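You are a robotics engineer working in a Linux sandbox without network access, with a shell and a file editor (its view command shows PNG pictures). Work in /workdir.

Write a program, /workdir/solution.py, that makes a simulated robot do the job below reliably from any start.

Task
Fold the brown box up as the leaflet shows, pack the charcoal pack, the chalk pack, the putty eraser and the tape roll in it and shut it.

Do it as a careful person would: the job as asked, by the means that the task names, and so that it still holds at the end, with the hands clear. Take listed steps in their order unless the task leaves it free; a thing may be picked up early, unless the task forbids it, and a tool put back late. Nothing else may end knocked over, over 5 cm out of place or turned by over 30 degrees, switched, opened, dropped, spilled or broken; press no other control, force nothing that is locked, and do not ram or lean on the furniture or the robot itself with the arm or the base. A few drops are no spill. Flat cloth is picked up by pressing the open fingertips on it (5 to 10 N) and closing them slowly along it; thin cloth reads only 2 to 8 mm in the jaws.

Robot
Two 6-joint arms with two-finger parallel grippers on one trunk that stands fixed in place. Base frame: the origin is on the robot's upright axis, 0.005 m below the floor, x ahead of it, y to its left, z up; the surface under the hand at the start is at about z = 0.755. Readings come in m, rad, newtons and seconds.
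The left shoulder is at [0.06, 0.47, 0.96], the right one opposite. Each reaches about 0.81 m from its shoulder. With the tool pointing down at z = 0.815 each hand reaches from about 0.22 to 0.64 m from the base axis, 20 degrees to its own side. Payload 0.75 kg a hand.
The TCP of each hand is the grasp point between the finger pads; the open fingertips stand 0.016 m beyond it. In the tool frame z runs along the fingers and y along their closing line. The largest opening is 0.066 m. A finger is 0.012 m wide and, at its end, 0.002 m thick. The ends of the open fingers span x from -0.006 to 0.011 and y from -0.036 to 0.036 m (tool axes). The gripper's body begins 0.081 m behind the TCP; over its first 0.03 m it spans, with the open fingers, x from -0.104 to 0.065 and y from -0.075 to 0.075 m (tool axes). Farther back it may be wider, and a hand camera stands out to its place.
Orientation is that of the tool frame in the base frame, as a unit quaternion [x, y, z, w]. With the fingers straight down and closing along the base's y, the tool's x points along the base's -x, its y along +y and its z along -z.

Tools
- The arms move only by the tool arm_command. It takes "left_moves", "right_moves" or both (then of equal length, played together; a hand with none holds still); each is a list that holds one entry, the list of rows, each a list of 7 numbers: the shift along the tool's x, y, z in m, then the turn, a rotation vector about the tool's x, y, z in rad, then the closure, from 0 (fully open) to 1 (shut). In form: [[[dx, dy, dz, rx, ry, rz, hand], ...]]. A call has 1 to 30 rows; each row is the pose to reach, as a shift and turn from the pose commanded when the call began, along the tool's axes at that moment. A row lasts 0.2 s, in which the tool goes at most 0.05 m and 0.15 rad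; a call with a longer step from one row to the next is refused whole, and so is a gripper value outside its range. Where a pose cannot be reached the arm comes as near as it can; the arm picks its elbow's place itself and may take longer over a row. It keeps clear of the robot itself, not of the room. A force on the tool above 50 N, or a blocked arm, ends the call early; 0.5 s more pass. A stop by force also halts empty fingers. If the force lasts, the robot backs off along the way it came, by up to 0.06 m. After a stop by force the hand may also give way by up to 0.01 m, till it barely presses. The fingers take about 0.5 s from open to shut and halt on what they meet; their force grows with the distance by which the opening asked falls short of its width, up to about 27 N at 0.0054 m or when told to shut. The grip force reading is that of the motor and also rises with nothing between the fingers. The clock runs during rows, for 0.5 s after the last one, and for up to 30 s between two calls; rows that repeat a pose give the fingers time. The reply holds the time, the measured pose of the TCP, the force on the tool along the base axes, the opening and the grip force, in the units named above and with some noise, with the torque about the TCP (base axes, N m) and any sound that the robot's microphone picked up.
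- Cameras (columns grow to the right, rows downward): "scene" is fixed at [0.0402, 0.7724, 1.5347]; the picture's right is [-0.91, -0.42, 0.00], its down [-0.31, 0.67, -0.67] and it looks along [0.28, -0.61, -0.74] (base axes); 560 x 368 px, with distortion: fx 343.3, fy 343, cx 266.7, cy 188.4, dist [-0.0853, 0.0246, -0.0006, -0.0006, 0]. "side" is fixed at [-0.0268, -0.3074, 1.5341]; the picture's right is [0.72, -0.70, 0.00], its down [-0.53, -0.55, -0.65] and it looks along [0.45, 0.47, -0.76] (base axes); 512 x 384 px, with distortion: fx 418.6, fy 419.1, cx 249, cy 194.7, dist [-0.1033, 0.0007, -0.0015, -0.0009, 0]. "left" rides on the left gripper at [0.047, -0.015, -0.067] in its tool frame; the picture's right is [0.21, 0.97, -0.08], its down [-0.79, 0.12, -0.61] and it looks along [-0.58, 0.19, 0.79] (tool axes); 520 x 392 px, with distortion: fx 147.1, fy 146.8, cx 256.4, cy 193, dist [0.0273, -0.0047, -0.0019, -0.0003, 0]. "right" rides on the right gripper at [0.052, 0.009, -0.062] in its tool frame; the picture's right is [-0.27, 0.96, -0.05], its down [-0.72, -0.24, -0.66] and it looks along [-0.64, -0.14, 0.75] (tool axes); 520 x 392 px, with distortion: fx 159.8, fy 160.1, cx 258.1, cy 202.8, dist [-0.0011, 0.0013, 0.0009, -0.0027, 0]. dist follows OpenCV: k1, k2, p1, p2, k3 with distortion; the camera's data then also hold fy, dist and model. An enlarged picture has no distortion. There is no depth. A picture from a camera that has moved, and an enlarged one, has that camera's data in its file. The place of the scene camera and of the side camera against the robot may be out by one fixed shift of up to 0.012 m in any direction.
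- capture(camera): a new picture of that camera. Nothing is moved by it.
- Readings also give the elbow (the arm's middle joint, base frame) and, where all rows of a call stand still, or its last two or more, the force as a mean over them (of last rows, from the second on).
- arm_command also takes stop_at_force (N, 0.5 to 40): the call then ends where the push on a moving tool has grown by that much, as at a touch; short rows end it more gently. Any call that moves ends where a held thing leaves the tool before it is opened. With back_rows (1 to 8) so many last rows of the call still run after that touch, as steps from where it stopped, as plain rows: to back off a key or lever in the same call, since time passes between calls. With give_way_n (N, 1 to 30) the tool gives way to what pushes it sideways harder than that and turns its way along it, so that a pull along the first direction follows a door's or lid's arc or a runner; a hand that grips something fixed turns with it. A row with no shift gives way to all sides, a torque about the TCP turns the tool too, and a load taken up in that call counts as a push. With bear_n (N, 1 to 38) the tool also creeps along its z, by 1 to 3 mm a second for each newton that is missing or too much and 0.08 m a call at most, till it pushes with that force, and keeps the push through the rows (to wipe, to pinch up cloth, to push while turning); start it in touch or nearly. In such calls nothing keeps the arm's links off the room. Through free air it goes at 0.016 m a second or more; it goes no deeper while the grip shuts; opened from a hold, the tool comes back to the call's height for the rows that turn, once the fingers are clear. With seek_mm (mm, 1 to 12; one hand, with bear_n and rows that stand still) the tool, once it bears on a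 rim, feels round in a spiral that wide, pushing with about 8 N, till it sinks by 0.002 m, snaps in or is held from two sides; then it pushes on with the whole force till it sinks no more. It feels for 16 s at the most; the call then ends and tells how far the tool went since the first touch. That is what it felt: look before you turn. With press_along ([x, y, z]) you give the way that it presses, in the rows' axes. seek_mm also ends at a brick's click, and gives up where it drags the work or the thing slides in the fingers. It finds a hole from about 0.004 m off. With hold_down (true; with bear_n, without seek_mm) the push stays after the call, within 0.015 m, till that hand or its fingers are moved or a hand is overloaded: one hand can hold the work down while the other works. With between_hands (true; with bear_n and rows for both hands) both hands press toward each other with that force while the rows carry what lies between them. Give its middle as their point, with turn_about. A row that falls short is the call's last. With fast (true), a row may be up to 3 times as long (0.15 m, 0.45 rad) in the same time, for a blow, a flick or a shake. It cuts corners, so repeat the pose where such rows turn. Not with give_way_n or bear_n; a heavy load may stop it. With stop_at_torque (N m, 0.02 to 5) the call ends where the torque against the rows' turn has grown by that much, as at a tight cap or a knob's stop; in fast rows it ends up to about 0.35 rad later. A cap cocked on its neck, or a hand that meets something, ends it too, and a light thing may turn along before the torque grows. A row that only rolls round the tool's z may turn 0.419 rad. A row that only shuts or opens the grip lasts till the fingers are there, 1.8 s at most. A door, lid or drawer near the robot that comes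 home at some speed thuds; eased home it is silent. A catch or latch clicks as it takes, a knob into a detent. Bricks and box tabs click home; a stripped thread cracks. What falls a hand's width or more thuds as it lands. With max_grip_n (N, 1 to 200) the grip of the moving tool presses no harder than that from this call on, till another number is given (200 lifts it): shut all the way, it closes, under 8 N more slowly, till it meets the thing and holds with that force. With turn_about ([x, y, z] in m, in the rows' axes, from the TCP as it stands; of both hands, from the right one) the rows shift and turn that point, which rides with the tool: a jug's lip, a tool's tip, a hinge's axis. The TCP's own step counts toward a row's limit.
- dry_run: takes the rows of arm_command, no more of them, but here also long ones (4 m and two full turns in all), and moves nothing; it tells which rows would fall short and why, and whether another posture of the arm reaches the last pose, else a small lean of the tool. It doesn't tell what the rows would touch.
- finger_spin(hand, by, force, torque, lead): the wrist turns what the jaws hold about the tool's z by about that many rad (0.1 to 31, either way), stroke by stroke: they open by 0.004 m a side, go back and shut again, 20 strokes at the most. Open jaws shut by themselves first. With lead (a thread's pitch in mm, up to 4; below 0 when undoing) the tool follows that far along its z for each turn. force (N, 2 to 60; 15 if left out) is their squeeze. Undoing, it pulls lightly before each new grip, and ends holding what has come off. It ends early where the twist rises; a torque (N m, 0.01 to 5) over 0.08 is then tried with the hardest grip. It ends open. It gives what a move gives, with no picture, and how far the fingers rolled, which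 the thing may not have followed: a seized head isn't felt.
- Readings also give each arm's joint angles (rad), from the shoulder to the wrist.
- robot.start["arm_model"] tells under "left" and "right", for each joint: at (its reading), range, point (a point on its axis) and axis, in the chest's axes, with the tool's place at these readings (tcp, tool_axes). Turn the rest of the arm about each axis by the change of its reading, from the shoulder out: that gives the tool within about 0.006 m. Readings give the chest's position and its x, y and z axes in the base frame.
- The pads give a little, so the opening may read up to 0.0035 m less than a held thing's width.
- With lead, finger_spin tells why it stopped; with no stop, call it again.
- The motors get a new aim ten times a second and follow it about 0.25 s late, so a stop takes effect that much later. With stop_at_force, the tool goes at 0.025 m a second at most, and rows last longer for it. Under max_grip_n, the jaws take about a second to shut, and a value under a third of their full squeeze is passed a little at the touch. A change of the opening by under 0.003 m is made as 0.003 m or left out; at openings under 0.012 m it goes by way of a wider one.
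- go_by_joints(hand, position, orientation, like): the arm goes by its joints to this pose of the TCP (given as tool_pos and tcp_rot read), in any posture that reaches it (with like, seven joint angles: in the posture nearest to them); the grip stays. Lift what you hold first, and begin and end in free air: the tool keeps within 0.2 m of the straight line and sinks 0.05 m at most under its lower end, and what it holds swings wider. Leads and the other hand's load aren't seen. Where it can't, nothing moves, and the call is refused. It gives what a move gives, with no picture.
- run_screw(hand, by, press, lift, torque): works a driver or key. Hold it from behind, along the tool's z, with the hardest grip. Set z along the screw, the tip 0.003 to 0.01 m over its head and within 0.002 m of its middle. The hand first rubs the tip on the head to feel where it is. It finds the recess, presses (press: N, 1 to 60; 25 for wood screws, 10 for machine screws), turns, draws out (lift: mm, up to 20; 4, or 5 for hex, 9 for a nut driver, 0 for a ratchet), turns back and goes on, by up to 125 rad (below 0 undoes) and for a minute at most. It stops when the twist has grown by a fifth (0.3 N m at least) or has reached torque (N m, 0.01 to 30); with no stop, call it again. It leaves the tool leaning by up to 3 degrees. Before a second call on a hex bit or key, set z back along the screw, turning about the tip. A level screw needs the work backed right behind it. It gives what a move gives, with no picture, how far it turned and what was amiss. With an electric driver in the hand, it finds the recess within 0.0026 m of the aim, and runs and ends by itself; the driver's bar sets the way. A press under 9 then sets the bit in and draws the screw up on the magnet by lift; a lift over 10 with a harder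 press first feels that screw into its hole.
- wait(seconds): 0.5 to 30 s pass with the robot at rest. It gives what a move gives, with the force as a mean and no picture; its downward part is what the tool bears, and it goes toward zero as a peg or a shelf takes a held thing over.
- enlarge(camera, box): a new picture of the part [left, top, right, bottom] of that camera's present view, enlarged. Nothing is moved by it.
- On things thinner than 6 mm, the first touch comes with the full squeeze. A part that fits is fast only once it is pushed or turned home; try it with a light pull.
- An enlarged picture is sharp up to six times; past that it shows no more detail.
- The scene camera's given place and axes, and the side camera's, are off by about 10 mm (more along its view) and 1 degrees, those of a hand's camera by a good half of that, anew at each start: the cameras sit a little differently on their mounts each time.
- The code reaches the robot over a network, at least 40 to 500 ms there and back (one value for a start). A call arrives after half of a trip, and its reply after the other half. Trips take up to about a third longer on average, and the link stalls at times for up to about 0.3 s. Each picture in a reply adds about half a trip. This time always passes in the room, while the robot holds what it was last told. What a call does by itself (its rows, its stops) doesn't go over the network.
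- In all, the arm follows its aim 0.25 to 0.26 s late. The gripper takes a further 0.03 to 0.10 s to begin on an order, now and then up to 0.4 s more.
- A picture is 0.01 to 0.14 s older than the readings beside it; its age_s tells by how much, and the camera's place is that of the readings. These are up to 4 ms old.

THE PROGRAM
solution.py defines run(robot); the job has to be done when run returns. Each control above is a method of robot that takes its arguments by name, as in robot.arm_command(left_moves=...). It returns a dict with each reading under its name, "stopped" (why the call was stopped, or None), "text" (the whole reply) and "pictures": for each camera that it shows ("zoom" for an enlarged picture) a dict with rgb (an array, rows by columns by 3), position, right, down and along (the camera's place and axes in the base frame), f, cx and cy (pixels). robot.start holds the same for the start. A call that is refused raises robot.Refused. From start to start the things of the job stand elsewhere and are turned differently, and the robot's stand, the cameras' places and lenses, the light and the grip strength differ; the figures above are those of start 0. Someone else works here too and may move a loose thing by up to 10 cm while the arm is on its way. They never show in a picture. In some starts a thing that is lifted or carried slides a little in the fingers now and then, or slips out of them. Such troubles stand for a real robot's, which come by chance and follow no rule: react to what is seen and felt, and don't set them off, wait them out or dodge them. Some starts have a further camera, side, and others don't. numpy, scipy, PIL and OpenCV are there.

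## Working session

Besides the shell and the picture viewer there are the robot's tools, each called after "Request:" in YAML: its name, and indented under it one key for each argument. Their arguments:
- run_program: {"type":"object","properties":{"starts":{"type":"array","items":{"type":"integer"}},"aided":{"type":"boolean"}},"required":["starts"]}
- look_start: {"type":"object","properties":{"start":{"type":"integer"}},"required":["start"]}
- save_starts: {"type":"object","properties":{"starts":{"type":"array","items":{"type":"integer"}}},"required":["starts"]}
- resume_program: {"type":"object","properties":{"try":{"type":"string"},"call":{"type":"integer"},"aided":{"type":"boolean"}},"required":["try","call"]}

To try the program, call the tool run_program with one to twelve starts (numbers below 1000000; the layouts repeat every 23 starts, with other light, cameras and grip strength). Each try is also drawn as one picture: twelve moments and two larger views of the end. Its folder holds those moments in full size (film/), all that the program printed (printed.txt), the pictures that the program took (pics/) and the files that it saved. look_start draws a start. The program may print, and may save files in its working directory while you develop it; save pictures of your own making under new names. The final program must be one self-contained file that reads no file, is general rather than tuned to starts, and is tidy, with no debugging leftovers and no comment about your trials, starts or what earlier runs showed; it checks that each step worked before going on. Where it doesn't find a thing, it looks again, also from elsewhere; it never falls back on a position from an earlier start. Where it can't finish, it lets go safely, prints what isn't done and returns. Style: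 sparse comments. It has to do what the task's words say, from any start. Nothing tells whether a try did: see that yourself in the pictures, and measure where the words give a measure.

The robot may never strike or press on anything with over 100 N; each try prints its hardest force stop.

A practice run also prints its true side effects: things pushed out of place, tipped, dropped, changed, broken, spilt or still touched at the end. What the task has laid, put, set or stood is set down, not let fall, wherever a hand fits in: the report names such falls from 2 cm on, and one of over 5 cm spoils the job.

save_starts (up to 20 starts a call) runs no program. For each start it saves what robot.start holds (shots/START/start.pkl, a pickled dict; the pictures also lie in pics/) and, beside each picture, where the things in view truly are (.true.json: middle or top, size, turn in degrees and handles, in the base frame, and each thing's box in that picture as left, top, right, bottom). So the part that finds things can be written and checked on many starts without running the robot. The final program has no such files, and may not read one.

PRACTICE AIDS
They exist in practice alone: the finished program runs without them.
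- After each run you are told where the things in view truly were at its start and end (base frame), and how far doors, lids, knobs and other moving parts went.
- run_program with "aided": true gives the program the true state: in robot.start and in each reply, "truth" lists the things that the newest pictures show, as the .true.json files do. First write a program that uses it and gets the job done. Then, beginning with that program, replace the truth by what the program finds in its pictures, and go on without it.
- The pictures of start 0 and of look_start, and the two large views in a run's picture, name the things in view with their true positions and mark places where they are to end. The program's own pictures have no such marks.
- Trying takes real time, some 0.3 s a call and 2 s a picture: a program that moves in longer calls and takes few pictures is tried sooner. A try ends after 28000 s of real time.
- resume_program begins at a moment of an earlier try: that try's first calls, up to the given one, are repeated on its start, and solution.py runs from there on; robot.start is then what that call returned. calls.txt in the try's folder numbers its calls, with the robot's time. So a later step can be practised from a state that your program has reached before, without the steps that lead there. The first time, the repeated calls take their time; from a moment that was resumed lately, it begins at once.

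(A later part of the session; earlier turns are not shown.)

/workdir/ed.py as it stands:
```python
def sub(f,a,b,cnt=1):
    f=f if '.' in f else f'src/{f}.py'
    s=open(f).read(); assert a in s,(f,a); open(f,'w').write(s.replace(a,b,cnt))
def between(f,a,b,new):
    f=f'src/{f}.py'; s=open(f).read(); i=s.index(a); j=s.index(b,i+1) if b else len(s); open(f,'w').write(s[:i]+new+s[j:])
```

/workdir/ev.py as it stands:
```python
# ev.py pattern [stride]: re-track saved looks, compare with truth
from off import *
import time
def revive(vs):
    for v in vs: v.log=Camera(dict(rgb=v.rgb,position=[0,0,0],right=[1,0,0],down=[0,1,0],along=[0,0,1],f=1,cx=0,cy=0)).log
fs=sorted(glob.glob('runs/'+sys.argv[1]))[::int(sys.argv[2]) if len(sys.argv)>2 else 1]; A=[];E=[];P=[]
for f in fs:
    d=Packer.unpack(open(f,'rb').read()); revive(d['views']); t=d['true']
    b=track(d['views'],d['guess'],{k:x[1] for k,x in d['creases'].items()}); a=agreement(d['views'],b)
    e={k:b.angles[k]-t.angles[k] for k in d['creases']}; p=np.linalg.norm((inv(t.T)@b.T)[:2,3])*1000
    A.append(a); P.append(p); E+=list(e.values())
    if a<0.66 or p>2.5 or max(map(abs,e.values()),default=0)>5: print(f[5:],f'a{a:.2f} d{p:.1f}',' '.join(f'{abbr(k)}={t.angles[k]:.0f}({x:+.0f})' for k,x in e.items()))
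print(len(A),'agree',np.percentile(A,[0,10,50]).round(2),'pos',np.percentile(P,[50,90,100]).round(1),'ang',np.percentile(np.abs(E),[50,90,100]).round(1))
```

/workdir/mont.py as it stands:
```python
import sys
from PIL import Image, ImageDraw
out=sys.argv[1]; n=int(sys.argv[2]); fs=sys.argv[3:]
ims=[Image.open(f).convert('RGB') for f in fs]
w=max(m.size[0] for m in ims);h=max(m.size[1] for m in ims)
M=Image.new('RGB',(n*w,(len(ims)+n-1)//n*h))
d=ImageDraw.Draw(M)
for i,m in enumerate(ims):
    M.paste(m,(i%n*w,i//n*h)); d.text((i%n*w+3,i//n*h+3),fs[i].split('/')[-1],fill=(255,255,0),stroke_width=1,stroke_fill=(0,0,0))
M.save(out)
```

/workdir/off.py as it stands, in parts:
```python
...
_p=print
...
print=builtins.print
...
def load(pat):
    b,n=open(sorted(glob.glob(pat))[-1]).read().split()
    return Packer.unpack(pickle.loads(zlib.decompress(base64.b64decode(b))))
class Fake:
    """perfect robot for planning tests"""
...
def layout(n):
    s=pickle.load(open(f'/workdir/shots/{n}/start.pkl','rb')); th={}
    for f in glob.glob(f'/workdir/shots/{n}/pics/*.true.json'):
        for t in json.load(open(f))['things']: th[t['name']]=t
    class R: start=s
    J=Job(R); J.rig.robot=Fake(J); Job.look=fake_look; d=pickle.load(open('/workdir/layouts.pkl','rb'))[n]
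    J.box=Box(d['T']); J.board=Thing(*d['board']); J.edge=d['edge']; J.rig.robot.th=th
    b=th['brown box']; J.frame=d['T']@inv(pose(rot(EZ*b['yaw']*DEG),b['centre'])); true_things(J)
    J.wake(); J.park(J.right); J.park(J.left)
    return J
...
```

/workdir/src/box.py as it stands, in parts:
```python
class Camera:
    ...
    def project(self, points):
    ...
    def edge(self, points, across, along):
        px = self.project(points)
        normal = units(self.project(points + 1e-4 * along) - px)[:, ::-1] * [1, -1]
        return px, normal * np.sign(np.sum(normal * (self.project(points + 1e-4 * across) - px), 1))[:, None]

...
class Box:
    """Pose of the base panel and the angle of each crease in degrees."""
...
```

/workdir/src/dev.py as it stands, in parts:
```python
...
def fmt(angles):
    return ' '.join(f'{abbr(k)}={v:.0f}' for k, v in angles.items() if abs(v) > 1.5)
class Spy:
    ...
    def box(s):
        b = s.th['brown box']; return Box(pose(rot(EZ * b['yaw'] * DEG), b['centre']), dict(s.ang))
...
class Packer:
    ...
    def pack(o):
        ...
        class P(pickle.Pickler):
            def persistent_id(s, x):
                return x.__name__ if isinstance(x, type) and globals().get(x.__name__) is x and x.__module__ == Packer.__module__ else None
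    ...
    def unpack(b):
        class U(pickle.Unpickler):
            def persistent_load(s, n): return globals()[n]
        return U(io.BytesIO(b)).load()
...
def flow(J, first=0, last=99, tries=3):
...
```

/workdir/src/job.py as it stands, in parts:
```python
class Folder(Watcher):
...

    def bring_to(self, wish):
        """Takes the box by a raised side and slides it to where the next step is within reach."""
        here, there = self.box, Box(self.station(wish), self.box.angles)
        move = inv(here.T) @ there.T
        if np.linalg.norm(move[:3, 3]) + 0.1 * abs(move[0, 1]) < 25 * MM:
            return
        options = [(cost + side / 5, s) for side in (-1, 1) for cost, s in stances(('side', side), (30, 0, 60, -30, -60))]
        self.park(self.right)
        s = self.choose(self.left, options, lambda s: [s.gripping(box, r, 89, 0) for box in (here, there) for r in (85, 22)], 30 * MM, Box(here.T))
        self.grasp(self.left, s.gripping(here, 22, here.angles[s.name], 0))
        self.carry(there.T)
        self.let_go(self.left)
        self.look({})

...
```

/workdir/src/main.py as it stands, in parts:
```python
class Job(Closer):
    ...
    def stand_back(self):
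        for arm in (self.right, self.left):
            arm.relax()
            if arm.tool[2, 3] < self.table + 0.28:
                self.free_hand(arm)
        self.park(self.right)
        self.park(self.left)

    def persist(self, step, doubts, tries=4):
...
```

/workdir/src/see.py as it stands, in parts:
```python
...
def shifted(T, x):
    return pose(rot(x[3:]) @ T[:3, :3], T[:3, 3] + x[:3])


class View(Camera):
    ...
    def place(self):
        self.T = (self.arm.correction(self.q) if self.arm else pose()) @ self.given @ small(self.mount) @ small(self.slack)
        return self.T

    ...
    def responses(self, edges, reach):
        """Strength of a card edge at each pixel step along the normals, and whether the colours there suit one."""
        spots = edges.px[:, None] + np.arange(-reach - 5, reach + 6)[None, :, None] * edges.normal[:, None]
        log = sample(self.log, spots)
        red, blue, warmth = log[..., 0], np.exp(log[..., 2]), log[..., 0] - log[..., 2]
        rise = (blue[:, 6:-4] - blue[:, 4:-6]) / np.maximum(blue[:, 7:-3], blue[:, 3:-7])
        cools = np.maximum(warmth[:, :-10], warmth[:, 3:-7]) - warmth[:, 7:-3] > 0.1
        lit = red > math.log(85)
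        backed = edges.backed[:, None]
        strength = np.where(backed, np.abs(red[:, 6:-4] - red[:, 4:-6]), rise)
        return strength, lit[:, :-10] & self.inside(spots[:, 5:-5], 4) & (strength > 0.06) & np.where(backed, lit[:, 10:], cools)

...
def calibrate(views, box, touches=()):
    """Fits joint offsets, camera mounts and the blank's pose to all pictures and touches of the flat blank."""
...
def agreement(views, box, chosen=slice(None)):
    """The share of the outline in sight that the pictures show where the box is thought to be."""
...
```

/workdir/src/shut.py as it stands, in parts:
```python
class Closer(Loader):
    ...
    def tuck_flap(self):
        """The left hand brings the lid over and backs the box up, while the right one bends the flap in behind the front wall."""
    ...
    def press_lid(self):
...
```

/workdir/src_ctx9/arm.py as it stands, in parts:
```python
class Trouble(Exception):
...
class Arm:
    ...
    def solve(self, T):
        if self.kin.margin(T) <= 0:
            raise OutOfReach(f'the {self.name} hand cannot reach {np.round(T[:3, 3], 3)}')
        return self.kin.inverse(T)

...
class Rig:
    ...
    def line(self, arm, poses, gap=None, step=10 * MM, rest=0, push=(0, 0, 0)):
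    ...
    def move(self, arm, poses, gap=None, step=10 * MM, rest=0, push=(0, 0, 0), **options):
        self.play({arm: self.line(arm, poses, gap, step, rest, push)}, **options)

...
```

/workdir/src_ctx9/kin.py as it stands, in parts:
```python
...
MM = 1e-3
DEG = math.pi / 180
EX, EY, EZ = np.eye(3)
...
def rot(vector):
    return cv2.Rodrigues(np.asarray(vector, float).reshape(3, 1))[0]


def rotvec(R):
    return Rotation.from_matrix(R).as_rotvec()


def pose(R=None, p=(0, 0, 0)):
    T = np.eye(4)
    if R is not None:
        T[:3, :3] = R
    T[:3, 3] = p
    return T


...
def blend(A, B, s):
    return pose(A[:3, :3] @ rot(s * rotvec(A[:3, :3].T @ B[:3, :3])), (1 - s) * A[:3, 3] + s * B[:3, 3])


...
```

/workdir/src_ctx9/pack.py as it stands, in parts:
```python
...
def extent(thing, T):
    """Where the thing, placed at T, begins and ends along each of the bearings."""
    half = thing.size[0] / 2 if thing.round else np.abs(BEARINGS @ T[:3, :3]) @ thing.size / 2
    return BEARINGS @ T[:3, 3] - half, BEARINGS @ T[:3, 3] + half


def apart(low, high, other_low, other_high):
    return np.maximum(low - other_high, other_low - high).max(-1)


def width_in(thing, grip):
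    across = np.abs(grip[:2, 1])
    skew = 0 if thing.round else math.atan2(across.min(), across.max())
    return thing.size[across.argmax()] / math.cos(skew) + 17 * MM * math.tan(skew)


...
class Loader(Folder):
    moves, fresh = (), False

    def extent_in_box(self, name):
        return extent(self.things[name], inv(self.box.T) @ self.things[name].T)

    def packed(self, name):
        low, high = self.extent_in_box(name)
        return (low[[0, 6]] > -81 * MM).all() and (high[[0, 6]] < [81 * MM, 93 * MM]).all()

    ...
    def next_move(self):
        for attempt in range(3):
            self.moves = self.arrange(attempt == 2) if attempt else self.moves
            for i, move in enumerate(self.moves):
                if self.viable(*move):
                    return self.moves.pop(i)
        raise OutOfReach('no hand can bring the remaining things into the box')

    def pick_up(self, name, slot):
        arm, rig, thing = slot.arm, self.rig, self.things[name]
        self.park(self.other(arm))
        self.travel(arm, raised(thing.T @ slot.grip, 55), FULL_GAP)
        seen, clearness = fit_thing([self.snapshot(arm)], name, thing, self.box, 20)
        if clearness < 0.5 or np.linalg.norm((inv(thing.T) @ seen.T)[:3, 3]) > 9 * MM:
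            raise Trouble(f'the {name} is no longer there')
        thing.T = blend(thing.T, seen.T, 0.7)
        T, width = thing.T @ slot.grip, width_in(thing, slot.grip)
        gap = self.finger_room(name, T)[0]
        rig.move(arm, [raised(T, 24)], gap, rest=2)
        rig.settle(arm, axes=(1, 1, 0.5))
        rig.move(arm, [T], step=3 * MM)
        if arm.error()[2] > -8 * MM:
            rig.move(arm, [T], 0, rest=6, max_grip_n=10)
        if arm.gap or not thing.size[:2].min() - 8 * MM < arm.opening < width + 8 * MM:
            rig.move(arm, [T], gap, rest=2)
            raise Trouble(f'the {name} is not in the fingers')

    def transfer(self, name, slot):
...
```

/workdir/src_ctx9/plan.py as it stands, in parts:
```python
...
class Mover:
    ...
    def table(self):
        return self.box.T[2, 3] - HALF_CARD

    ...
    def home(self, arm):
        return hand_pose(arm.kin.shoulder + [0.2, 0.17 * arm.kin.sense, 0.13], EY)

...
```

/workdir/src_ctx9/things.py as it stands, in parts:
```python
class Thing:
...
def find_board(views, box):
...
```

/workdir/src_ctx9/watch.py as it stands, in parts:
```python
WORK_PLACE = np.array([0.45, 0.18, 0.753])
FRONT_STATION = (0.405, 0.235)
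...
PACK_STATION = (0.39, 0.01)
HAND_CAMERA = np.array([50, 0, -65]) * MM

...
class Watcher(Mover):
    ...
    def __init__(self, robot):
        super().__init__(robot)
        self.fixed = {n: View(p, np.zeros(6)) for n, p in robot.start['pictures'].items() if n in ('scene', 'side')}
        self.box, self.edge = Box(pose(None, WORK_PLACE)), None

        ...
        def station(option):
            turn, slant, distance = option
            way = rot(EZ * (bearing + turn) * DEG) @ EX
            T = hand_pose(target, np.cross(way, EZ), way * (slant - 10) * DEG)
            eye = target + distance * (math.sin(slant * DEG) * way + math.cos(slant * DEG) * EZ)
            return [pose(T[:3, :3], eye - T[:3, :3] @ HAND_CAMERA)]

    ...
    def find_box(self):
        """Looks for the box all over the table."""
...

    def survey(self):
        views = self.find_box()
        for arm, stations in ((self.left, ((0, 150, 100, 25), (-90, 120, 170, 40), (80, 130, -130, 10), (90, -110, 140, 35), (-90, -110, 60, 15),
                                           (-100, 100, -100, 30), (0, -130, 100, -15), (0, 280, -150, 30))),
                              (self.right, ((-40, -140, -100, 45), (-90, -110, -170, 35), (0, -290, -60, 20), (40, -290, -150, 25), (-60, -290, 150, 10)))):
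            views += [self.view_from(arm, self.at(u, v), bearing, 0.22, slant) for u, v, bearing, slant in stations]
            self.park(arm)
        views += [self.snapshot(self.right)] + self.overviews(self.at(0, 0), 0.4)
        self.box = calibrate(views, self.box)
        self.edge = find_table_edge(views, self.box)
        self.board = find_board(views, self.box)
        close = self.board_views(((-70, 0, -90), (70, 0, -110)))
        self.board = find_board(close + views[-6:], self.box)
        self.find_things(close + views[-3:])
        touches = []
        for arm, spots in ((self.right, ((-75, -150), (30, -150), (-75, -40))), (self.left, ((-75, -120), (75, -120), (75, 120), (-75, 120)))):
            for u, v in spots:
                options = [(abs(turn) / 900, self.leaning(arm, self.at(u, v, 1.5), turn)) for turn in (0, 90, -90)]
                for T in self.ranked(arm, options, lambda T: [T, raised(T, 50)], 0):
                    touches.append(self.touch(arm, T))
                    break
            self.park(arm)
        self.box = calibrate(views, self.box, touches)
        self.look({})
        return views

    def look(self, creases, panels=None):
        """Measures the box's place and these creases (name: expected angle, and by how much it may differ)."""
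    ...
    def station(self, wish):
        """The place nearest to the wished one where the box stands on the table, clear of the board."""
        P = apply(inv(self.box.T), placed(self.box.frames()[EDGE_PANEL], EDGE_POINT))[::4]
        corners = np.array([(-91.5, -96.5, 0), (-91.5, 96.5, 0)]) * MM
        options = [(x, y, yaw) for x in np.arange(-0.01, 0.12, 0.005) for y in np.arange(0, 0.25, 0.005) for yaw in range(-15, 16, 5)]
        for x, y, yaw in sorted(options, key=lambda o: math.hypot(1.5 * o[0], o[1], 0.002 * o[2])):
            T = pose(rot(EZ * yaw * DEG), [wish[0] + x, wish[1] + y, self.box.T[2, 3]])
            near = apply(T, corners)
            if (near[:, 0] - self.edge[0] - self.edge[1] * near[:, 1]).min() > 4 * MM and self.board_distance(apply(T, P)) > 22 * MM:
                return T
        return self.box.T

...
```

View /workdir/v/m.png

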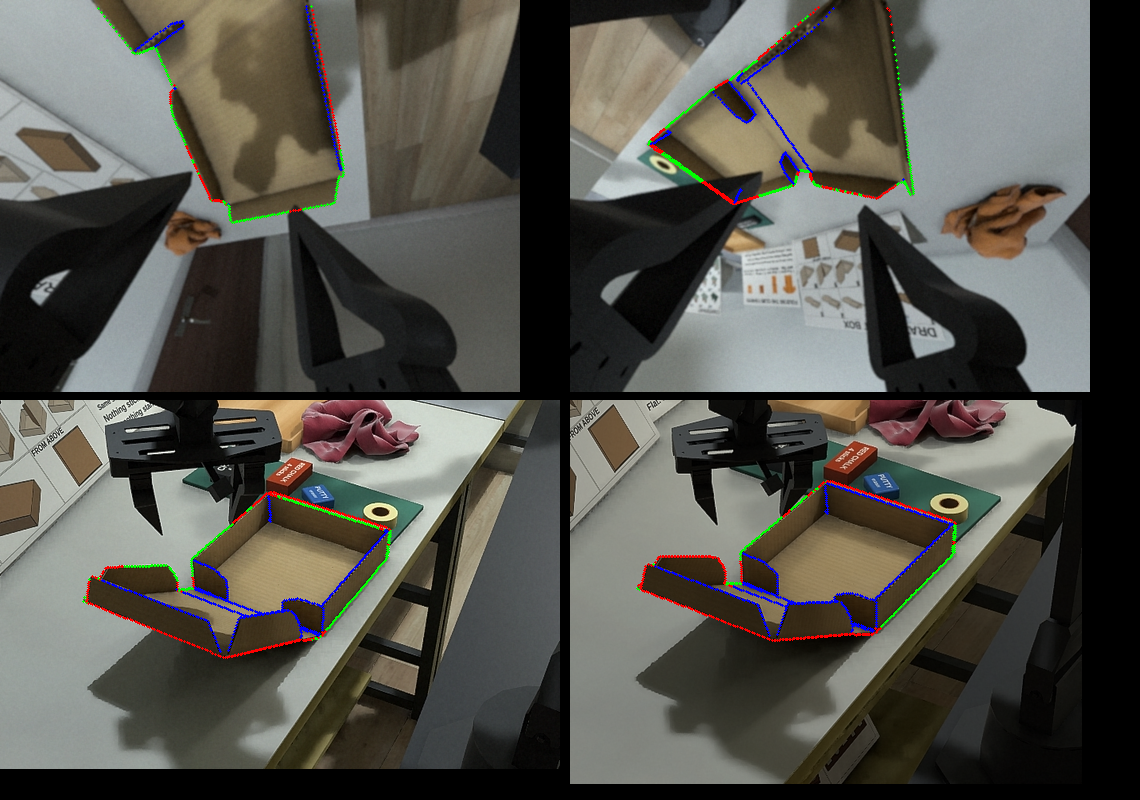

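```bash
cd /workdir && export OMP_NUM_THREADS=1; (python3 ev.py '071_start[79]/look*.pkl' | tail -n 1 > /tmp/a.txt &) ; sleep 4; PYTHONPATH=. python3 - <<'E'
from ed import *
sub('see', "        lit = red > math.log(85)\n", "        lit = red > np.where(warmth > 0.45, math.log(25), math.log(85))\n")
E
python3 ev.py '071_start[79]/look*.pkl'; python3 ev.py '071_start[18]*/look*.pkl' > /tmp/b.txt & python3 ev.py '064_start[2346]/look*.pkl'; wait; cat /tmp/a.txt /tmp/b.txt; python3 mont.py v/m.png 2 runs/071_start9/pics/875_right.png runs/071_start9/pics/872_right.png
```

```text
071_start7/look0512.pkl a0.63 d2.3 back=34(+1) lid=-1(-1)
071_start7/look0713.pkl a0.66 d1.3 back=32(+0) flap=59(-2)
59 agree [0.63 0.71 0.81] pos [1.1 2.  2.3] ang [0.7 1.7 3.8]
064_start2/look0487.pkl a0.65 d1.1 front=49(+0) top=20(-4) inner=50(+4)
064_start3/look0693.pkl a0.79 d0.7 front=52(+1) top=12(-10) inner=77(+9)
064_start4/look0418.pkl a0.92 d1.9 front=89(-0) top=90(-5) inner=89(+1)
160 agree [0.65 0.79 0.88] pos [0.8 1.3 1.9] ang [ 0.6  1.9 10.1]
59 agree [0.51 0.67 0.8 ] pos [1.  1.9 2.7] ang [ 0.8  2.2 11. ]
071_start10/look0738.pkl a0.81 d0.5 back=31(+0) lid=45(-46) flap=60(-3)
071_start10/look0800.pkl a0.73 d1.4 back=87(+1) lid=95(-9) flap=85(-22)
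071_start8/look0676.pkl a0.82 d0.5 back=29(+1) lid=45(-48) flap=60(-2)
071_start8/look0731.pkl a0.72 d0.2 back=87(+0) lid=95(-4) flap=85(-24)
60 agree [0.69 0.72 0.83] pos [0.7 1.2 1.5] ang [ 0.8  3.7 47.6]
```

View /workdir/v/m.png

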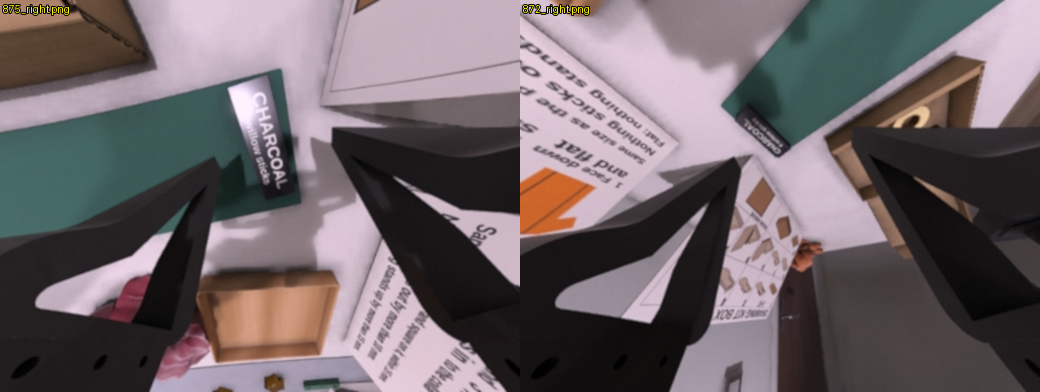

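```bash
cd /workdir && sed -n '/^def calibrate/,/^def carried/p' src/see.py; cat t1.py; python3 - <<'E'
from off import *
for f in sorted(glob.glob('runs/0[67]*/survey.pkl')):
    d=Packer.unpack(open(f,'rb').read())
    for v in d['views']: v.log=Camera(dict(rgb=v.rgb,position=[0,0,0],right=[1,0,0],down=[0,1,0],along=[0,0,1],f=1,cx=0,cy=0)).log
    print(f[5:16],[int(100*agreement([v],d['box'])) for v in d['views']])
E
```

```text
def calibrate(views, box, touches=()):
    """Fits joint offsets, camera mounts and the blank's pose to all pictures and touches of the flat blank."""
    move = np.zeros(6)

    def shape():
        return Box(shifted(box.T, move))

    unknowns = [(move, np.array([.04, .04, .012, 1e-6, 1e-6, .1]))]
    for v in views:
        if v.arm:
            unknowns += [(v.slack, np.repeat([0.6 * MM, 0.004], 3)), (v.mount, np.repeat([4 * MM, 0.007], 3)),
                         (v.arm.offsets, np.array([.01, .01, .012, .03, .03, .04]))]
        else:
            unknowns += [(v.mount, np.array([.008, .008, .014, .014, .014, .014]))]
    unknowns = list({id(x): (x, s) for x, s in unknowns}.values())
    if not touches:
        matches = [lone_match(v, box) for v in views]
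        for reach in (200, 30, 8):
            adjust(views, matches, shape, unknowns, reach)
    for reach in (6, 4, 3):
        adjust(views, [v.match(outline(v, shape()), reach) for v in views], shape, unknowns, reach, touches)
    return shape()


def carried_by(name):
exec(open('off.py').read())
import traceback,time
from multiprocessing import Pool
print=lambda *a:None
def one(n):
    J=layout(n); t=time.time(); msg='ok'
    try:
        flow(J,1,int(os.environ.get("LAST",15)),1); J.things={}; "LAST" in os.environ or flow(J,20,20,1)
    except Trouble as e: msg=str(e)+' '+' '.join(f'{f.name}:{f.lineno}' for f in traceback.extract_tb(e.__traceback__)[1:])
    return f"{n} {J.box.T[:2,3].round(3)} {rotvec(J.box.T[:3,:3])[2]/DEG:.0f} {msg} {J.rig.robot.n} {J.rig.robot.rows} {time.time()-t:.0f}s"
R=Pool(2).map(one,[int(x) for x in sys.argv[1:]] or range(20))
for r in R:
    if ' ok ' not in r or len(R)<5: _p(r)
_p(sum(' ok ' in r for r in R),'ok;',R[0])
064_start2/ [99, 99, 99, 96, 92, 93, 98, 97, 90, 90, 86, 99, 97, 98, 74, 96, 84, 99, 99]
064_start3/ [68, 98, 90, 54, 66, 50, 33, 47, 51, 37, 75, 76, 52, 64, 46, 58, 63, 44, 66]
064_start4/ [99, 99, 99, 98, 91, 95, 99, 97, 91, 91, 97, 90, 94, 94, 88, 100, 80, 99, 99]
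064_start6/ [31, 37, 46, 27, 57, 13, 19, 4, 40, 4, 45, 41, 42, 47, 7, 6, 23, 22, 26]
071_start10 [38, 47, 59, 29, 44, 9, 6, 3, 38, 4, 18, 47, 50, 48, 4, 3, 32, 27, 26]
071_start7/ [54, 38, 39, 28, 47, 18, 18, 7, 35, 10, 40, 51, 52, 76, 44, 5, 49, 20, 29]
071_start8/ [98, 99, 99, 97, 96, 95, 97, 98, 97, 91, 91, 89, 90, 99, 95, 99, 85, 99, 99]
071_start9/ [55, 84, 90, 37, 60, 30, 25, 36, 48, 41, 41, 60, 59, 81, 75, 41, 19, 26, 51]
```

Request:
save_starts:
  starts: [23,24,25,26,27,28,29,30,31,32,33,34,35,36,37,38,39,40,41,42]

```text
shots/23: start.pkl, pics/000_scene.true.json, pics/000_right.true.json, pics/000_left.true.json, pics/000_side.true.json
shots/24: start.pkl, pics/000_scene.true.json, pics/000_right.true.json, pics/000_left.true.json, pics/000_side.true.json
shots/25: start.pkl, pics/000_scene.true.json, pics/000_right.true.json, pics/000_left.true.json, pics/000_side.true.json
shots/26: start.pkl, pics/000_scene.true.json, pics/000_right.true.json, pics/000_left.true.json, pics/000_side.true.json
shots/27: start.pkl, pics/000_scene.true.json, pics/000_right.true.json, pics/000_left.true.json, pics/000_side.true.json
shots/28: start.pkl, pics/000_scene.true.json, pics/000_right.true.json, pics/000_left.true.json, pics/000_side.true.json
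shots/29: start.pkl, pics/000_scene.true.json, pics/000_right.true.json, pics/000_left.true.json, pics/000_side.true.json
shots/30: start.pkl, pics/000_scene.true.json, pics/000_right.true.json, pics/000_left.true.json, pics/000_side.true.json
shots/31: start.pkl, pics/000_scene.true.json, pics/000_right.true.json, pics/000_left.true.json, pics/000_side.true.json
shots/32: start.pkl, pics/000_scene.true.json, pics/000_right.true.json, pics/000_left.true.json, pics/000_side.true.json
shots/33: start.pkl, pics/000_scene.true.json, pics/000_right.true.json, pics/000_left.true.json, pics/000_side.true.json
shots/34: start.pkl, pics/000_scene.true.json, pics/000_right.true.json, pics/000_left.true.json, pics/000_side.true.json
shots/35: start.pkl, pics/000_scene.true.json, pics/000_right.true.json, pics/000_left.true.json, pics/000_side.true.json
shots/36: start.pkl, pics/000_scene.true.json, pics/000_right.true.json, pics/000_left.true.json, pics/000_side.true.json
shots/37: start.pkl, pics/000_scene.true.json, pics/000_right.true.json, pics/000_left.true.json, pics/000_side.true.json
shots/38: start.pkl, pics/000_scene.true.json, pics/000_right.true.json, pics/000_left.true.json, pics/000_side.true.json
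shots/39: start.pkl, pics/000_scene.true.json, pics/000_right.true.json, pics/000_left.true.json, pics/000_side.true.json
shots/40: start.pkl, pics/000_scene.true.json, pics/000_right.true.json, pics/000_left.true.json, pics/000_side.true.json
shots/41: start.pkl, pics/000_scene.true.json, pics/000_right.true.json, pics/000_left.true.json, pics/000_side.true.json
shots/42: start.pkl, pics/000_scene.true.json, pics/000_right.true.json, pics/000_left.true.json, pics/000_side.true.json
```

```bash
cd /workdir && for d in 064_start3 064_start6 071_start7 071_start9 071_start10; do grep -m2 -E 'LOOK|SURVEY' runs/$d/log.txt | cut -c1-90; done; python3 - <<'E'
import json,glob,numpy as np
for n in list(range(0,20)):
  for m in (n,n+23):
    th={}
    for f in glob.glob(f'shots/{m}/pics/*.true.json'):
        for t in json.load(open(f))['things']: th[t['name']]=t
    if m>=23 or n<2: print(m,' '.join(f"{k[:4]}{[round(x*1000) for x in th[k]['centre'][:2]]}{th[k]['yaw']:.0f}"+(f"h{th[k]['size'][2]*1000:.0f}" if k!='brown box' else '')+(f" T{th[k]['tilt']}" if th[k]['tilt']>3 else '') for k in ('brown box','charcoal pack','chalk pack','putty eraser','tape roll') if k in th).replace(', ',','))
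E
```

```text
#92 LOOK [517,180] -5 d[0,0] a0.99 
#92 SURVEY [517. 180. 755.] off [ 3. -6. -0.] agree 0.64 edge [0.27, 0.06] board [ 457. -1
#123 LOOK [419,100] 25 d[0,0] a0.88 
#123 SURVEY [419. 100. 753.] off [-5.  1.  0.] agree 0.33 edge [0.25, -0.04] board [ 459. 
#92 LOOK [495,305] 6 d[0,0] a0.98 
#92 SURVEY [495. 305. 761.] off [-1.  0. -0.] agree 0.38 edge [0.28, 0.08] board [470. -49
#114 LOOK [466,167] 3 d[0,0] a0.98 
#114 SURVEY [466. 167. 755.] off [ 0. -1.  1.] agree 0.56 edge [0.21, 0.14] board [ 434. -
#120 LOOK [447,120] 10 d[0,0] a0.75 
#120 SURVEY [447. 120. 751.] off [ 0. -2.  0.] agree 0.35 edge [0.35, -0.16] board [ 560. 
0 brow[468,219]13 char[326,-111]107h17 chal[409,-101]160h17 putt[484,-80]111h17 tape[576,-13]-128h18
23 brow[468,219]13 char[326,-111]107h17 chal[409,-101]160h17 putt[484,-80]111h17 tape[576,-13]-128h18
1 brow[390,204]-23 char[594,-37]-93h18 chal[522,-57]-110h17 putt[447,-47]168h18 tape[366,-45]157h19
24 brow[390,204]-23 char[594,-37]-93h18 chal[522,-57]-110h17 putt[447,-46]168h18 tape[366,-45]157h19
25 brow[425,55]-12 char[480,-273]85h17 chal[393,-245]-92h18 putt[332,-240]-142h16 tape[276,-197]174h18
26 brow[510,186]-5 char[556,-102]-97h17 chal[482,-124]-99h18 putt[417,-101]-161h17 tape[329,-130]32h18
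27 brow[434,131]-9 char[550,-155]-117h19 chal[491,-142]78h19 putt[386,-139]-176h17 tape[318,-170]-174h19
28 brow[502,254]35 char[599,-48]79h18 chal[530,-50]91h17 putt[454,-52]-117h16 tape[346,-64]122h20
29 brow[417,99]24 char[599,-155]78h17 chal[490,-160]119h18 putt[409,-180]42h17 tape[334,-190]-109h18
30 brow[491,307]6 char[591,-73]-95h18 chal[500,-68]83h19 putt[440,-29]133h17 tape[340,-14]-147h18
31 brow[437,72]2 char[330,-242]-70h19 chal[408,-241]34h18 putt[503,-226]-90h17 tape[560,-227]93h18
32 brow[462,166]3 char[569,-139]-82h17 chal[472,-139]106h18 putt[412,-162]-34h17 tape[322,-158]105h18
33 brow[443,124]9 char[662,-150]-78h19 chal[593,-188]59h18 putt[522,-178]-23h18 tape[456,-196]80h18
34 brow[399,104]-24 char[547,-210]-135h19 chal[476,-182]76h17 putt[385,-161]161h18 tape[319,-154]4h18
35 brow[502,234]4 char[581,-98]-103h17 chal[519,-69]-127h17 putt[445,-40]-75h17 tape[379,-35]-174h18
36 brow[480,184]9 char[597,-108]-80h19 chal[530,-96]-61h17 putt[440,-87]31h17 tape[376,-65]53h18
37 brow[458,309]6 char[603,51]127h19 chal[525,7]-67h18 putt[442,5]129h16 tape[386,-41]-3h18
38 brow[437,188]4 char[555,-121]108h18 chal[483,-119]77h18 putt[426,-104]5h17 tape[358,-93]163h20
39 brow[429,153]9 char[561,-155]-104h17 chal[485,-154]106h17 putt[421,-169]-129h18 tape[331,-169]71h20
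40 brow[441,307]4 char[618,36]110h19 chal[548,-1]-97h17 putt[477,-33]-158h16 tape[412,-42]166h20
41 brow[385,99]10 char[605,-207]-79h18 chal[511,-203]92h17 putt[449,-174]-79h16 tape[375,-206]-131h20
42 brow[449,172]3 char[544,-110]86h19 chal[467,-98]-150h17 putt[373,-85]-111h16 tape[294,-124]-143h19
```

```bash
cd /workdir && export OMP_NUM_THREADS=1; PYTHONPATH=. python3 - <<'E'
from ed import *
sub('watch', """    def survey(self):
        views = self.find_box()
""", """    def survey(self):
        \"\"\"Calibrates cameras and arms on the flat blank, and finds what else is on the table.\"\"\"
        for errors in [cam.mount for cam in self.fixed.values()] + [x for arm in (self.left, self.right) for x in (arm.mount, arm.offsets)]:
            errors[:] = 0
        views = self.find_box()
""")
sub('watch', """        self.edge = find_table_edge""", """        if np.mean([agreement([v], self.box) > 0.35 for v in views]) < 0.8:
            raise Trouble('the pictures of the box do not agree')
        self.edge = find_table_edge""")
sub('watch', """        self.box = calibrate(views, self.box, touches)
        self.look({})
""", """        touched = self.box = calibrate(views, self.box, touches)
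        self.look({})
        if np.linalg.norm((self.box.T - touched.T)[:3, 3]) > 25 * MM:
            raise Trouble('the box has moved')
""")
between('pack', "        if clearness < 0.5 or np", "        T, width = thing.T", """        if clearness > 0.5 and np.linalg.norm((thing.T - seen.T)[:3, 3]) < 9 * MM:
            thing.T = blend(thing.T, seen.T, 0.7)
        elif np.linalg.norm(thing.T[:3, 3] - self.doubted) > 9 * MM:
            # Glare can hide it in this one view, so it counts as there if the next search finds it in the same place.
            self.doubted = thing.T[:3, 3].copy()
            raise Trouble(f'the {name} is no longer there')
""")
sub('pack', "    moves, fresh = (), False", "    moves, fresh, doubted = (), False, np.zeros(3)")
sub('main', "tries=4", "tries=6")
sub('dev', "tries=3", "tries=6")
E
cat > t4.py <<'E'
# t4.py steps xs ys yaws : planning map
exec(open('off.py').read())
import traceback,copy
from multiprocessing import Pool
print=lambda *a:None
def states():
    J=layout(8); out={}; J.board=None; J.things={}; J.edge=(0.2,0)
    for i in range(1,16):
        r=J.rig.robot; J.rig.robot=None; J.fixed={}; out[i]=copy.deepcopy(J); J.rig.robot=r; flow(J,i,i,1)
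    J.rig.robot=None; out[20]=J
    return out
S=states()
def one(a):
    i,x,y,yaw=a; J=copy.deepcopy(S[i]); J.rig.robot=Fake(J); J.box=Box(pose(rot(EZ*yaw*DEG),[x/1000,y/1000,0.752]),J.box.angles)
    try:
        for arm in (J.left,J.right): arm.aim=arm.solve(J.home(arm))
        if i==20: J.tuck_flap(); J.press_lid()
        else: flow(J,i,i,1)
    except Trouble as e: return [f'{f.name}:{f.lineno}' for f in traceback.extract_tb(e.__traceback__) if f.name not in ('one','flow','persist','f')][:2]
steps,xs,ys,yaws=[eval(a+',') for a in sys.argv[1:5]]
for i in steps:
    A=list(product([i],xs,ys,yaws)); R=dict(zip(A,Pool(2).map(one,A))); kinds=sorted({str(r) for r in R.values() if r})
    _p('step',i,'ok' if not kinds else kinds)
    if kinds:
        for y in ys: _p(' y',y,'  '.join(''.join('.' if not R[i,x,y,w] else str(kinds.index(str(R[i,x,y,w]))) for w in yaws) for x in xs))
E
time timeout 570 python3 t4.py 3,4,5,6,7,8,9 390,420,450,470 220,250,290 -12,-4,4,12
```

```text
Traceback (most recent call last):
  File "/workdir/t4.py", line 12, in <module>
    S=states()
  File "/workdir/t4.py", line 9, in states
    r=J.rig.robot; J.rig.robot=None; J.fixed={}; out[i]=copy.deepcopy(J); J.rig.robot=r; flow(J,i,i,1)
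                                                                                         ~~~~^^^^^^^^^
  File "<string>", line 105, in flow
  File "<string>", line 2038, in persist
  File "<string>", line 102, in f
  File "<string>", line 1424, in turn_ear
  File "<string>", line 1400, in steady
  File "<string>", line 1002, in choose_both
OutOfReach: the hands are in each other's way

real	0m1.963s
user	0m1.793s
sys	0m0.077s
```

```bash
cd /workdir && export OMP_NUM_THREADS=1; time timeout 570 python3 t4.py 11,12,13,14,15 385,415,445,470 95,130,165,200 -12,-4,4,12; time timeout 300 python3 t4.py 20 385,415,445,470 0,50,100,150,200 -12,-4,4,12; python3 -c "
import pickle,numpy as np
for n,d in pickle.load(open('layouts.pkl','rb')).items(): print(n,np.round([d['edge'][0]+d['edge'][1]*y for y in (-0.09,0.33)],2),end='; ')"
```

```text
0 [0.24 0.24]; 1 [0.25 0.2 ]; 2 [0.2  0.29]; 3 [0.27 0.29]; 4 [0.24 0.24]; 5 [0.3  0.24]; 6 [0.27 0.23]; 7 [0.29 0.32]; 8 [0.23 0.23]; 9 [0.18 0.25]; 10 [0.36 0.29]; 11 [0.24 0.25]; 12 [0.27 0.25]; 13 [0.29 0.33]; 14 [0.29 0.23]; 15 [0.23 0.24]; 16 [0.26 0.23]; 17 [0.35 0.27]; 18 [0.25 0.18]; 19 [0.21 0.26]; Traceback (most recent call last):
  File "/workdir/t4.py", line 12, in <module>
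    S=states()
  File "/workdir/t4.py", line 9, in states
    r=J.rig.robot; J.rig.robot=None; J.fixed={}; out[i]=copy.deepcopy(J); J.rig.robot=r; flow(J,i,i,1)
                                                                                         ~~~~^^^^^^^^^
  File "<string>", line 105, in flow
  File "<string>", line 2038, in persist
  File "<string>", line 102, in f
  File "<string>", line 1424, in turn_ear
  File "<string>", line 1400, in steady
  File "<string>", line 1002, in choose_both
OutOfReach: the hands are in each other's way

real	0m1.832s
user	0m1.798s
sys	0m0.020s
Traceback (most recent call last):
  File "/workdir/t4.py", line 12, in <module>
    S=states()
  File "/workdir/t4.py", line 9, in states
    r=J.rig.robot; J.rig.robot=None; J.fixed={}; out[i]=copy.deepcopy(J); J.rig.robot=r; flow(J,i,i,1)
                                                                                         ~~~~^^^^^^^^^
  File "<string>", line 105, in flow
  File "<string>", line 2038, in persist
  File "<string>", line 102, in f
  File "<string>", line 1424, in turn_ear
  File "<string>", line 1400, in steady
  File "<string>", line 1002, in choose_both
OutOfReach: the hands are in each other's way

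real	0m1.800s
user	0m1.760s
sys	0m0.028s
```

```bash
cd /workdir && export OMP_NUM_THREADS=1; LAST=15 python3 t1.py 8 0; python3 - <<'E'
from off import *
import off
off.print=lambda *a:None
J=layout(8); J.board=None; J.things={}; J.edge=(0.2,0)
for i in range(1,10):
    print(i,J.box.T[:2,3],fmt(J.box.angles)); flow(J,i,i,1)
E
```

```text
8 [0.4  0.11] 0 ok 298 3015 30s
0 [0.395 0.115] 0 ok 297 2959 31s
2 ok; 8 [0.4  0.11] 0 ok 298 3015 30s
1 [0.447 0.079] 
2 [0.405 0.235] s-=85
3 [0.405 0.235] s-=85
4 [0.405 0.235] s-=85 fe-=86Traceback (most recent call last):
  File "<stdin>", line 6, in <module>
  File "<string>", line 105, in flow
  File "<string>", line 2038, in persist
  File "<string>", line 102, in f
  File "<string>", line 1424, in turn_ear
  File "<string>", line 1400, in steady
  File "<string>", line 1002, in choose_both
off.OutOfReach: the hands are in each other's way
```

```bash
cd /workdir && export OMP_NUM_THREADS=1; sed -i 's/    for i in range(1,16):/    flow(J,1,2,1)\n    for i in range(3,16):/' t4.py; time timeout 570 python3 t4.py 3,4,5,6,7,8,9 390,420,450,470 220,250,290 -12,-4,4,12
```

```text
step 3 ["['turn_ear:1424', 'steady:1400']"]
 y 220 ....  ....  ....  ....
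 y 250 ....  ....  ....  ....
 y 290 ....  ....  ..00  ..00
step 4 ["['turn_ear:1424', 'steady:1400']"]
 y 220 ....  ....  0000  0000
 y 250 ....  ....  .000  0000
 y 290 ....  ....  ....  ..00
step 5 ok
step 6 ["['crease_inner:1513', 'choose:994']"]
 y 220 ....  ...0  ...0  ...0
 y 250 ....  ....  ....  ...0
 y 290 ....  ....  ....  ....
real	9m30.007s
user	1m55.314s
sys	0m0.148s
```

```bash
cd /workdir && export OMP_NUM_THREADS=1; time timeout 400 python3 t4.py 11,12,13,14,15 385,415,445,470 95,130,165,200 -12,-4,4,12; time timeout 170 python3 t4.py 20 385,415,445,470 0,50,100,150,200 -12,-4,4,12
```

```text
step 11 ["['start_wing:1667', 'steady:1400']"]
 y 95 ...0  ...0  ....  ....
 y 130 ...0  ...0  ....  ....
 y 165 ...0  ...0  ....  ....
 y 200 ...0  ...0  ....  ....
step 12 ["['start_wing:1667', 'steady:1400']"]
 y 95 ....  0...  0...  00..
 y 130 ....  0...  0...  00..
 y 165 ....  0...  0...  00..
 y 200 ....  0...  0...  00..
step 13 ok
step 14 ["['fold_wing:1688', 'choose:994']"]
 y 95 ....  ....  ....  0...
 y 130 ....  ....  ....  0...
 y 165 ....  ....  ....  0...
 y 200 ....  ....  ....  0...
step 15 ok
step 20 ["['tuck_flap:1943', 'steer:462']"]
 y 0 ....  ....  ....  ....
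 y 50 ....  ....  ....  ....
 y 100 ....  ....  ....  ....
 y 150 ....  ....  ....  ....
 y 200 ....  ....  ..00  ..0.
real	1m5.462s
user	1m44.122s
sys	0m0.136s

real	0m48.316s
user	1m8.799s
sys	0m0.086s
```

```bash
cd /workdir && export OMP_NUM_THREADS=1; python3 - <<'E'
import json,glob,pickle,numpy as np,collections
L=pickle.load(open('layouts.pkl','rb')); names=collections.Counter()
for n in range(20):
    th={}
    for f in glob.glob(f'shots/{n}/pics/*.true.json')+glob.glob(f'shots/{n+23}/pics/*.true.json'):
        for t in json.load(open(f))['things']: th[t['name']]=t
    names.update(k for k in th if not k.startswith('brown'))
    e=L[n]['edge']; print(n,round(e[0]+0.2*e[1],2),round(e[1],2),[(k[:14],np.round(t['centre'][:2],2).tolist()) for k,t in th.items() if 'centre' in t and not k.startswith('brown') and t['centre'][1]>0.08])
print(names)
E
timeout 100 python3 t4.py 7 420 220 -4,4
```

```text
0 0.24 -0.02 []
1 0.22 -0.12 []
2 0.26 0.2 []
3 0.28 0.04 []
4 0.24 0.0 []
5 0.26 -0.14 []
6 0.24 -0.08 []
7 0.31 0.08 []
8 0.23 0.0 []
9 0.23 0.16 []
10 0.31 -0.18 []
11 0.24 0.02 []
12 0.26 -0.04 []
13 0.32 0.08 []
14 0.25 -0.14 []
15 0.24 0.02 []
16 0.24 -0.08 []
17 0.29 -0.2 []
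18 0.21 -0.16 []
19 0.25 0.12 []
Counter({'charcoal pack': 20, 'chalk pack': 20, 'putty eraser': 20, 'tape roll': 20, 'narrow green board': 17, 'red drape': 17, 'half bush': 5, 'wooden tray': 4, 'bearing bed': 1})
step 7 ok
```

```bash
cd /workdir && python3 - <<'E'
from off import *
L=pickle.load(open('layouts.pkl','rb')); ims=[]
for n in (18,9,2,13,10,17):
    s=pickle.load(open(f'shots/{n}/start.pkl','rb')); c=Camera(s['pictures']['scene']); z=L[n]['T'][2,3]
    X,Y=np.meshgrid(np.arange(0.95,0.15,-0.0025),np.arange(0.8,-0.45,-0.0025),indexing='ij'); P=np.stack([X,Y,0*X+z],-1)
    px=c.project(P).astype(np.float32); im=cv2.remap(c.rgb,px[...,0],px[...,1],cv2.INTER_LINEAR); e=L[n]['edge']
    for off,col in ((0,(255,0,0)),(0.40,(0,0,255))):
        cv2.line(im,*[(int((0.8-y)/0.0025),int((0.95-e[0]-e[1]*y-off)/0.0025)) for y in (0.8,-0.45)],col,1)
    cv2.line(im,(0,128),(499,128),(0,200,0),1); cv2.putText(im,str(n),(5,20),0,0.7,(255,255,0),2); ims.append(im[:320,:500])
Image.fromarray(np.vstack([np.hstack(ims[:2]),np.hstack(ims[2:4]),np.hstack(ims[4:])])).save('v/m.png')
E
```

```text
(no output)
```

View /workdir/v/m.png

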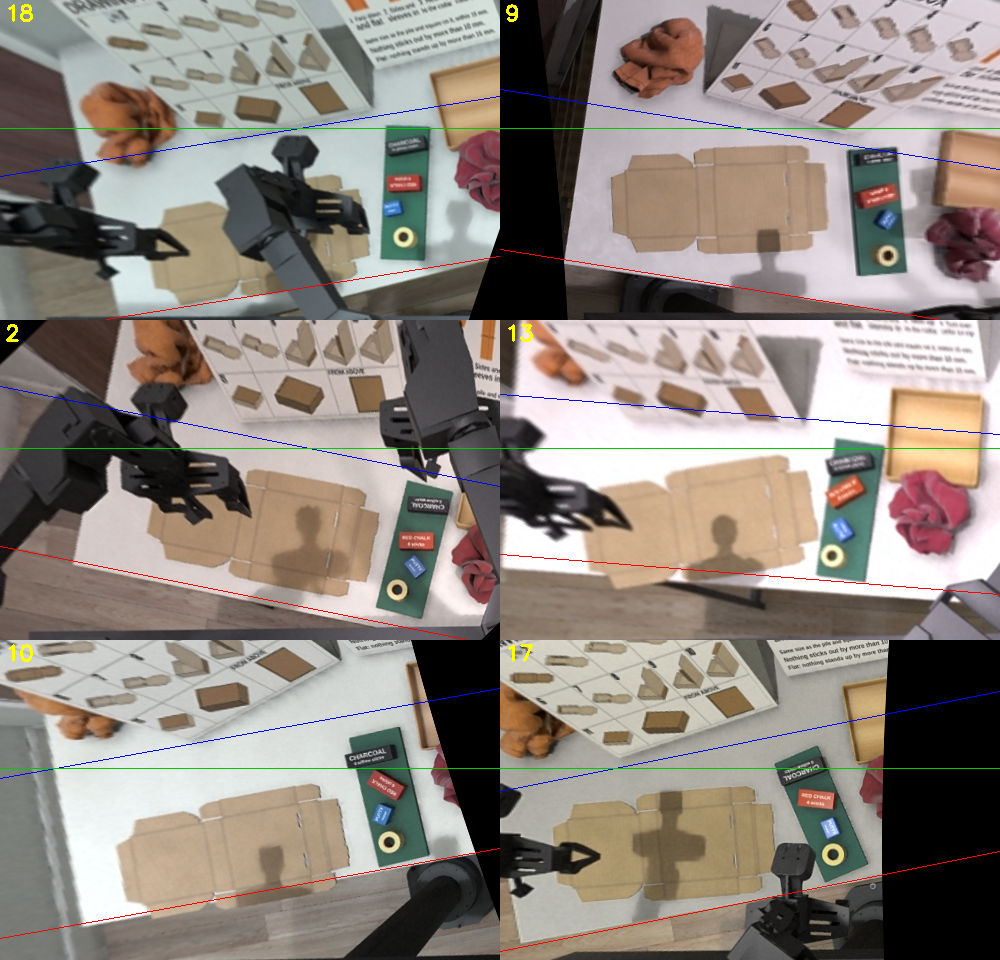

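```bash
cd /workdir && export OMP_NUM_THREADS=1; PYTHONPATH=. python3 - <<'E'
from ed import *
sub('watch', "        self.board = find_board(views, self.box)\n", "        self.far_limit = max(self.far_limit, self.edge[0] + 0.2 * self.edge[1] + FREE_DEPTH)\n        self.board = find_board(views, self.box)\n")
sub('watch', "HAND_CAMERA =", "FREE_DEPTH = 0.37\nHAND_CAMERA =")
sub('watch', "for yaw in range(-15, 16, 5)]", "for yaw in (-5, 0, 5)]")
sub('watch', "        corners = np.array([(-91.5", "        self.wish, corners = wish, np.array([(-91.5")
sub('watch', "self.box, self.edge = Box(pose(None, WORK_PLACE)), None", "self.box, self.edge, self.wish = Box(pose(None, WORK_PLACE)), None, FRONT_STATION")
sub('job', "def bring_to(self, wish):", "def bring_to(self, wish, tolerance=25 * MM):")
sub('job', "abs(move[0, 1]) < 25 * MM:", "abs(move[0, 1]) < tolerance:")
between('main', "    def persist", "def run", '''    def persist(self, step, doubts, tries=6):
        cramped = False
        for attempt in range(tries):
            try:
                if attempt:
                    self.stand_back()
                if attempt and doubts is not None:
                    self.look({name: (self.box.angles[name], spread) for name, spread in doubts.items()})
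                if cramped and min(self.box.angles['side', side] for side in (-1, 1)) > 60:
                    self.bring_to(self.wish + self.chance.normal(0, (0.008, 0.025)) * (attempt > 1), 0)
                return step()
            except (Trouble, self.rig.robot.Refused) as trouble:
                cramped = isinstance(trouble, OutOfReach)
                if attempt == tries - 1:
                    raise


''')
sub('off.py',"J.edge=d['edge'];","J.edge=d['edge']; J.far_limit=max(0.63,J.edge[0]+0.2*J.edge[1]+FREE_DEPTH);")
sub('t4.py',"    try:\n","    J.far_limit=max(0.63,x/1000-0.13+FREE_DEPTH)\n    try:\n")
sub('t1.py','''"LAST" in os.environ or flow(J,20,20,1)''','''"LAST" in os.environ or (J.bring_to(PACK_STATION),J.tuck_flap(),J.press_lid())''')
E
cat > t3.py <<'E'
# t3.py nvariants [layouts]: packing planner
exec(open('off.py').read())
import traceback,time
from multiprocessing import Pool
print=lambda *a:None
ANG={**{(k,s):a for k,a in (('side',89),('front ear',89),('back ear',86),('wing',96)) for s in (-1,1)},'front':89.5,'top':85,'inner':95,'back':31,'flap':59}
def make(n,k):
    J=layout(n); rng=np.random.default_rng(100*n+k)
    J.box=Box(J.box.T,ANG); J.box=Box(J.station(PACK_STATION),ANG)
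    for _ in range(200 if k else 0):
        new={name:Thing(shifted(t.T,np.r_[rng.uniform(-.012,.012),rng.uniform(-.02,.02),0,0,0,rng.uniform(-1,1)*(0.6 if 'pack' in name else 3)]),t.size,t.round) for name,t in J.things.items()}
        if all(apart(*extent(a,a.T),*extent(b,b.T))>0.012 for a in new.values() for b in new.values() if a is not b): J.things=new; break
    J.far_limit = max(J.far_limit, *[t.T[0, 3] + 0.05 for t in J.things.values()])
    return J
def one(a):
    global fit_thing
    J=make(*a); t=time.time(); msg='ok'; log=[]
    fit_thing=lambda v,n,g,b,s:(g,1); Job.snapshot=lambda *a:None
    try:
        for _ in range(8):
            if all(map(J.packed,J.things)): break
            name,s=J.next_move(); log.append(f'{name[:4]}{s.arm.name[0]}{s.cost:.1f}')
            Fake.opening=lambda f,arm,w=width_in(J.things[name],s.grip):max(arm.gap,w)
            J.transfer(name,s)
    except Trouble as e: msg=str(e)[:30]+' '+' '.join(f'{k[:4]}{(t.T[:2,3]*1000).round()}{rotvec(t.T[:3,:3])[2]/DEG:.0f}' for k,t in J.things.items() if not J.packed(k))
    return f"{a} {J.box.T[:2,3].round(3)} {msg} {' '.join(log)} {time.time()-t:.0f}s"
if __name__=='__main__':
    R=Pool(2).map(one,[(n,k) for n in ([int(x) for x in sys.argv[2:]] or range(20)) for k in range(int(sys.argv[1]))],1)
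    for r in R:
        if ' ok ' not in r or len(R)<7: _p(r)
    _p(sum(' ok ' in r for r in R),'ok of',len(R))
E
time timeout 570 python3 t3.py 4
```

```text
(7, 1) [0.405 0.165] no hand can bring the remainin char[613. -52.]-75 tapel-0.5 puttl-0.1 chalr0.4 20s
(10, 2) [0.45 0.02] no hand can bring the remainin char[ 659. -155.]-60 puttr-0.5 taper-0.5 chalr-0.2 19s
(14, 1) [0.39 0.18] no hand can bring the remainin char[612.  42.]108 puttl-0.3 tapel-0.2 chall0.3 28s
(14, 3) [0.39 0.18] no hand can bring the remainin char[612.  34.]116 puttl-0.4 tapel-0.3 chall0.2 29s
(17, 0) [0.405 0.175] no hand can bring the remainin char[619.  40.]111 tapel-0.0 puttl0.1 chall1.6 20s
(17, 2) [0.405 0.175] no hand can bring the remainin char[630.  36.]94 tapel-0.1 puttl0.1 chall0.7 18s
(17, 3) [0.405 0.175] no hand can bring the remainin char[629.  35.]136 tapel-0.1 puttl0.4 chall0.7 18s
73 ok of 80
real	9m18.431s
user	18m18.498s
sys	0m0.235s
```

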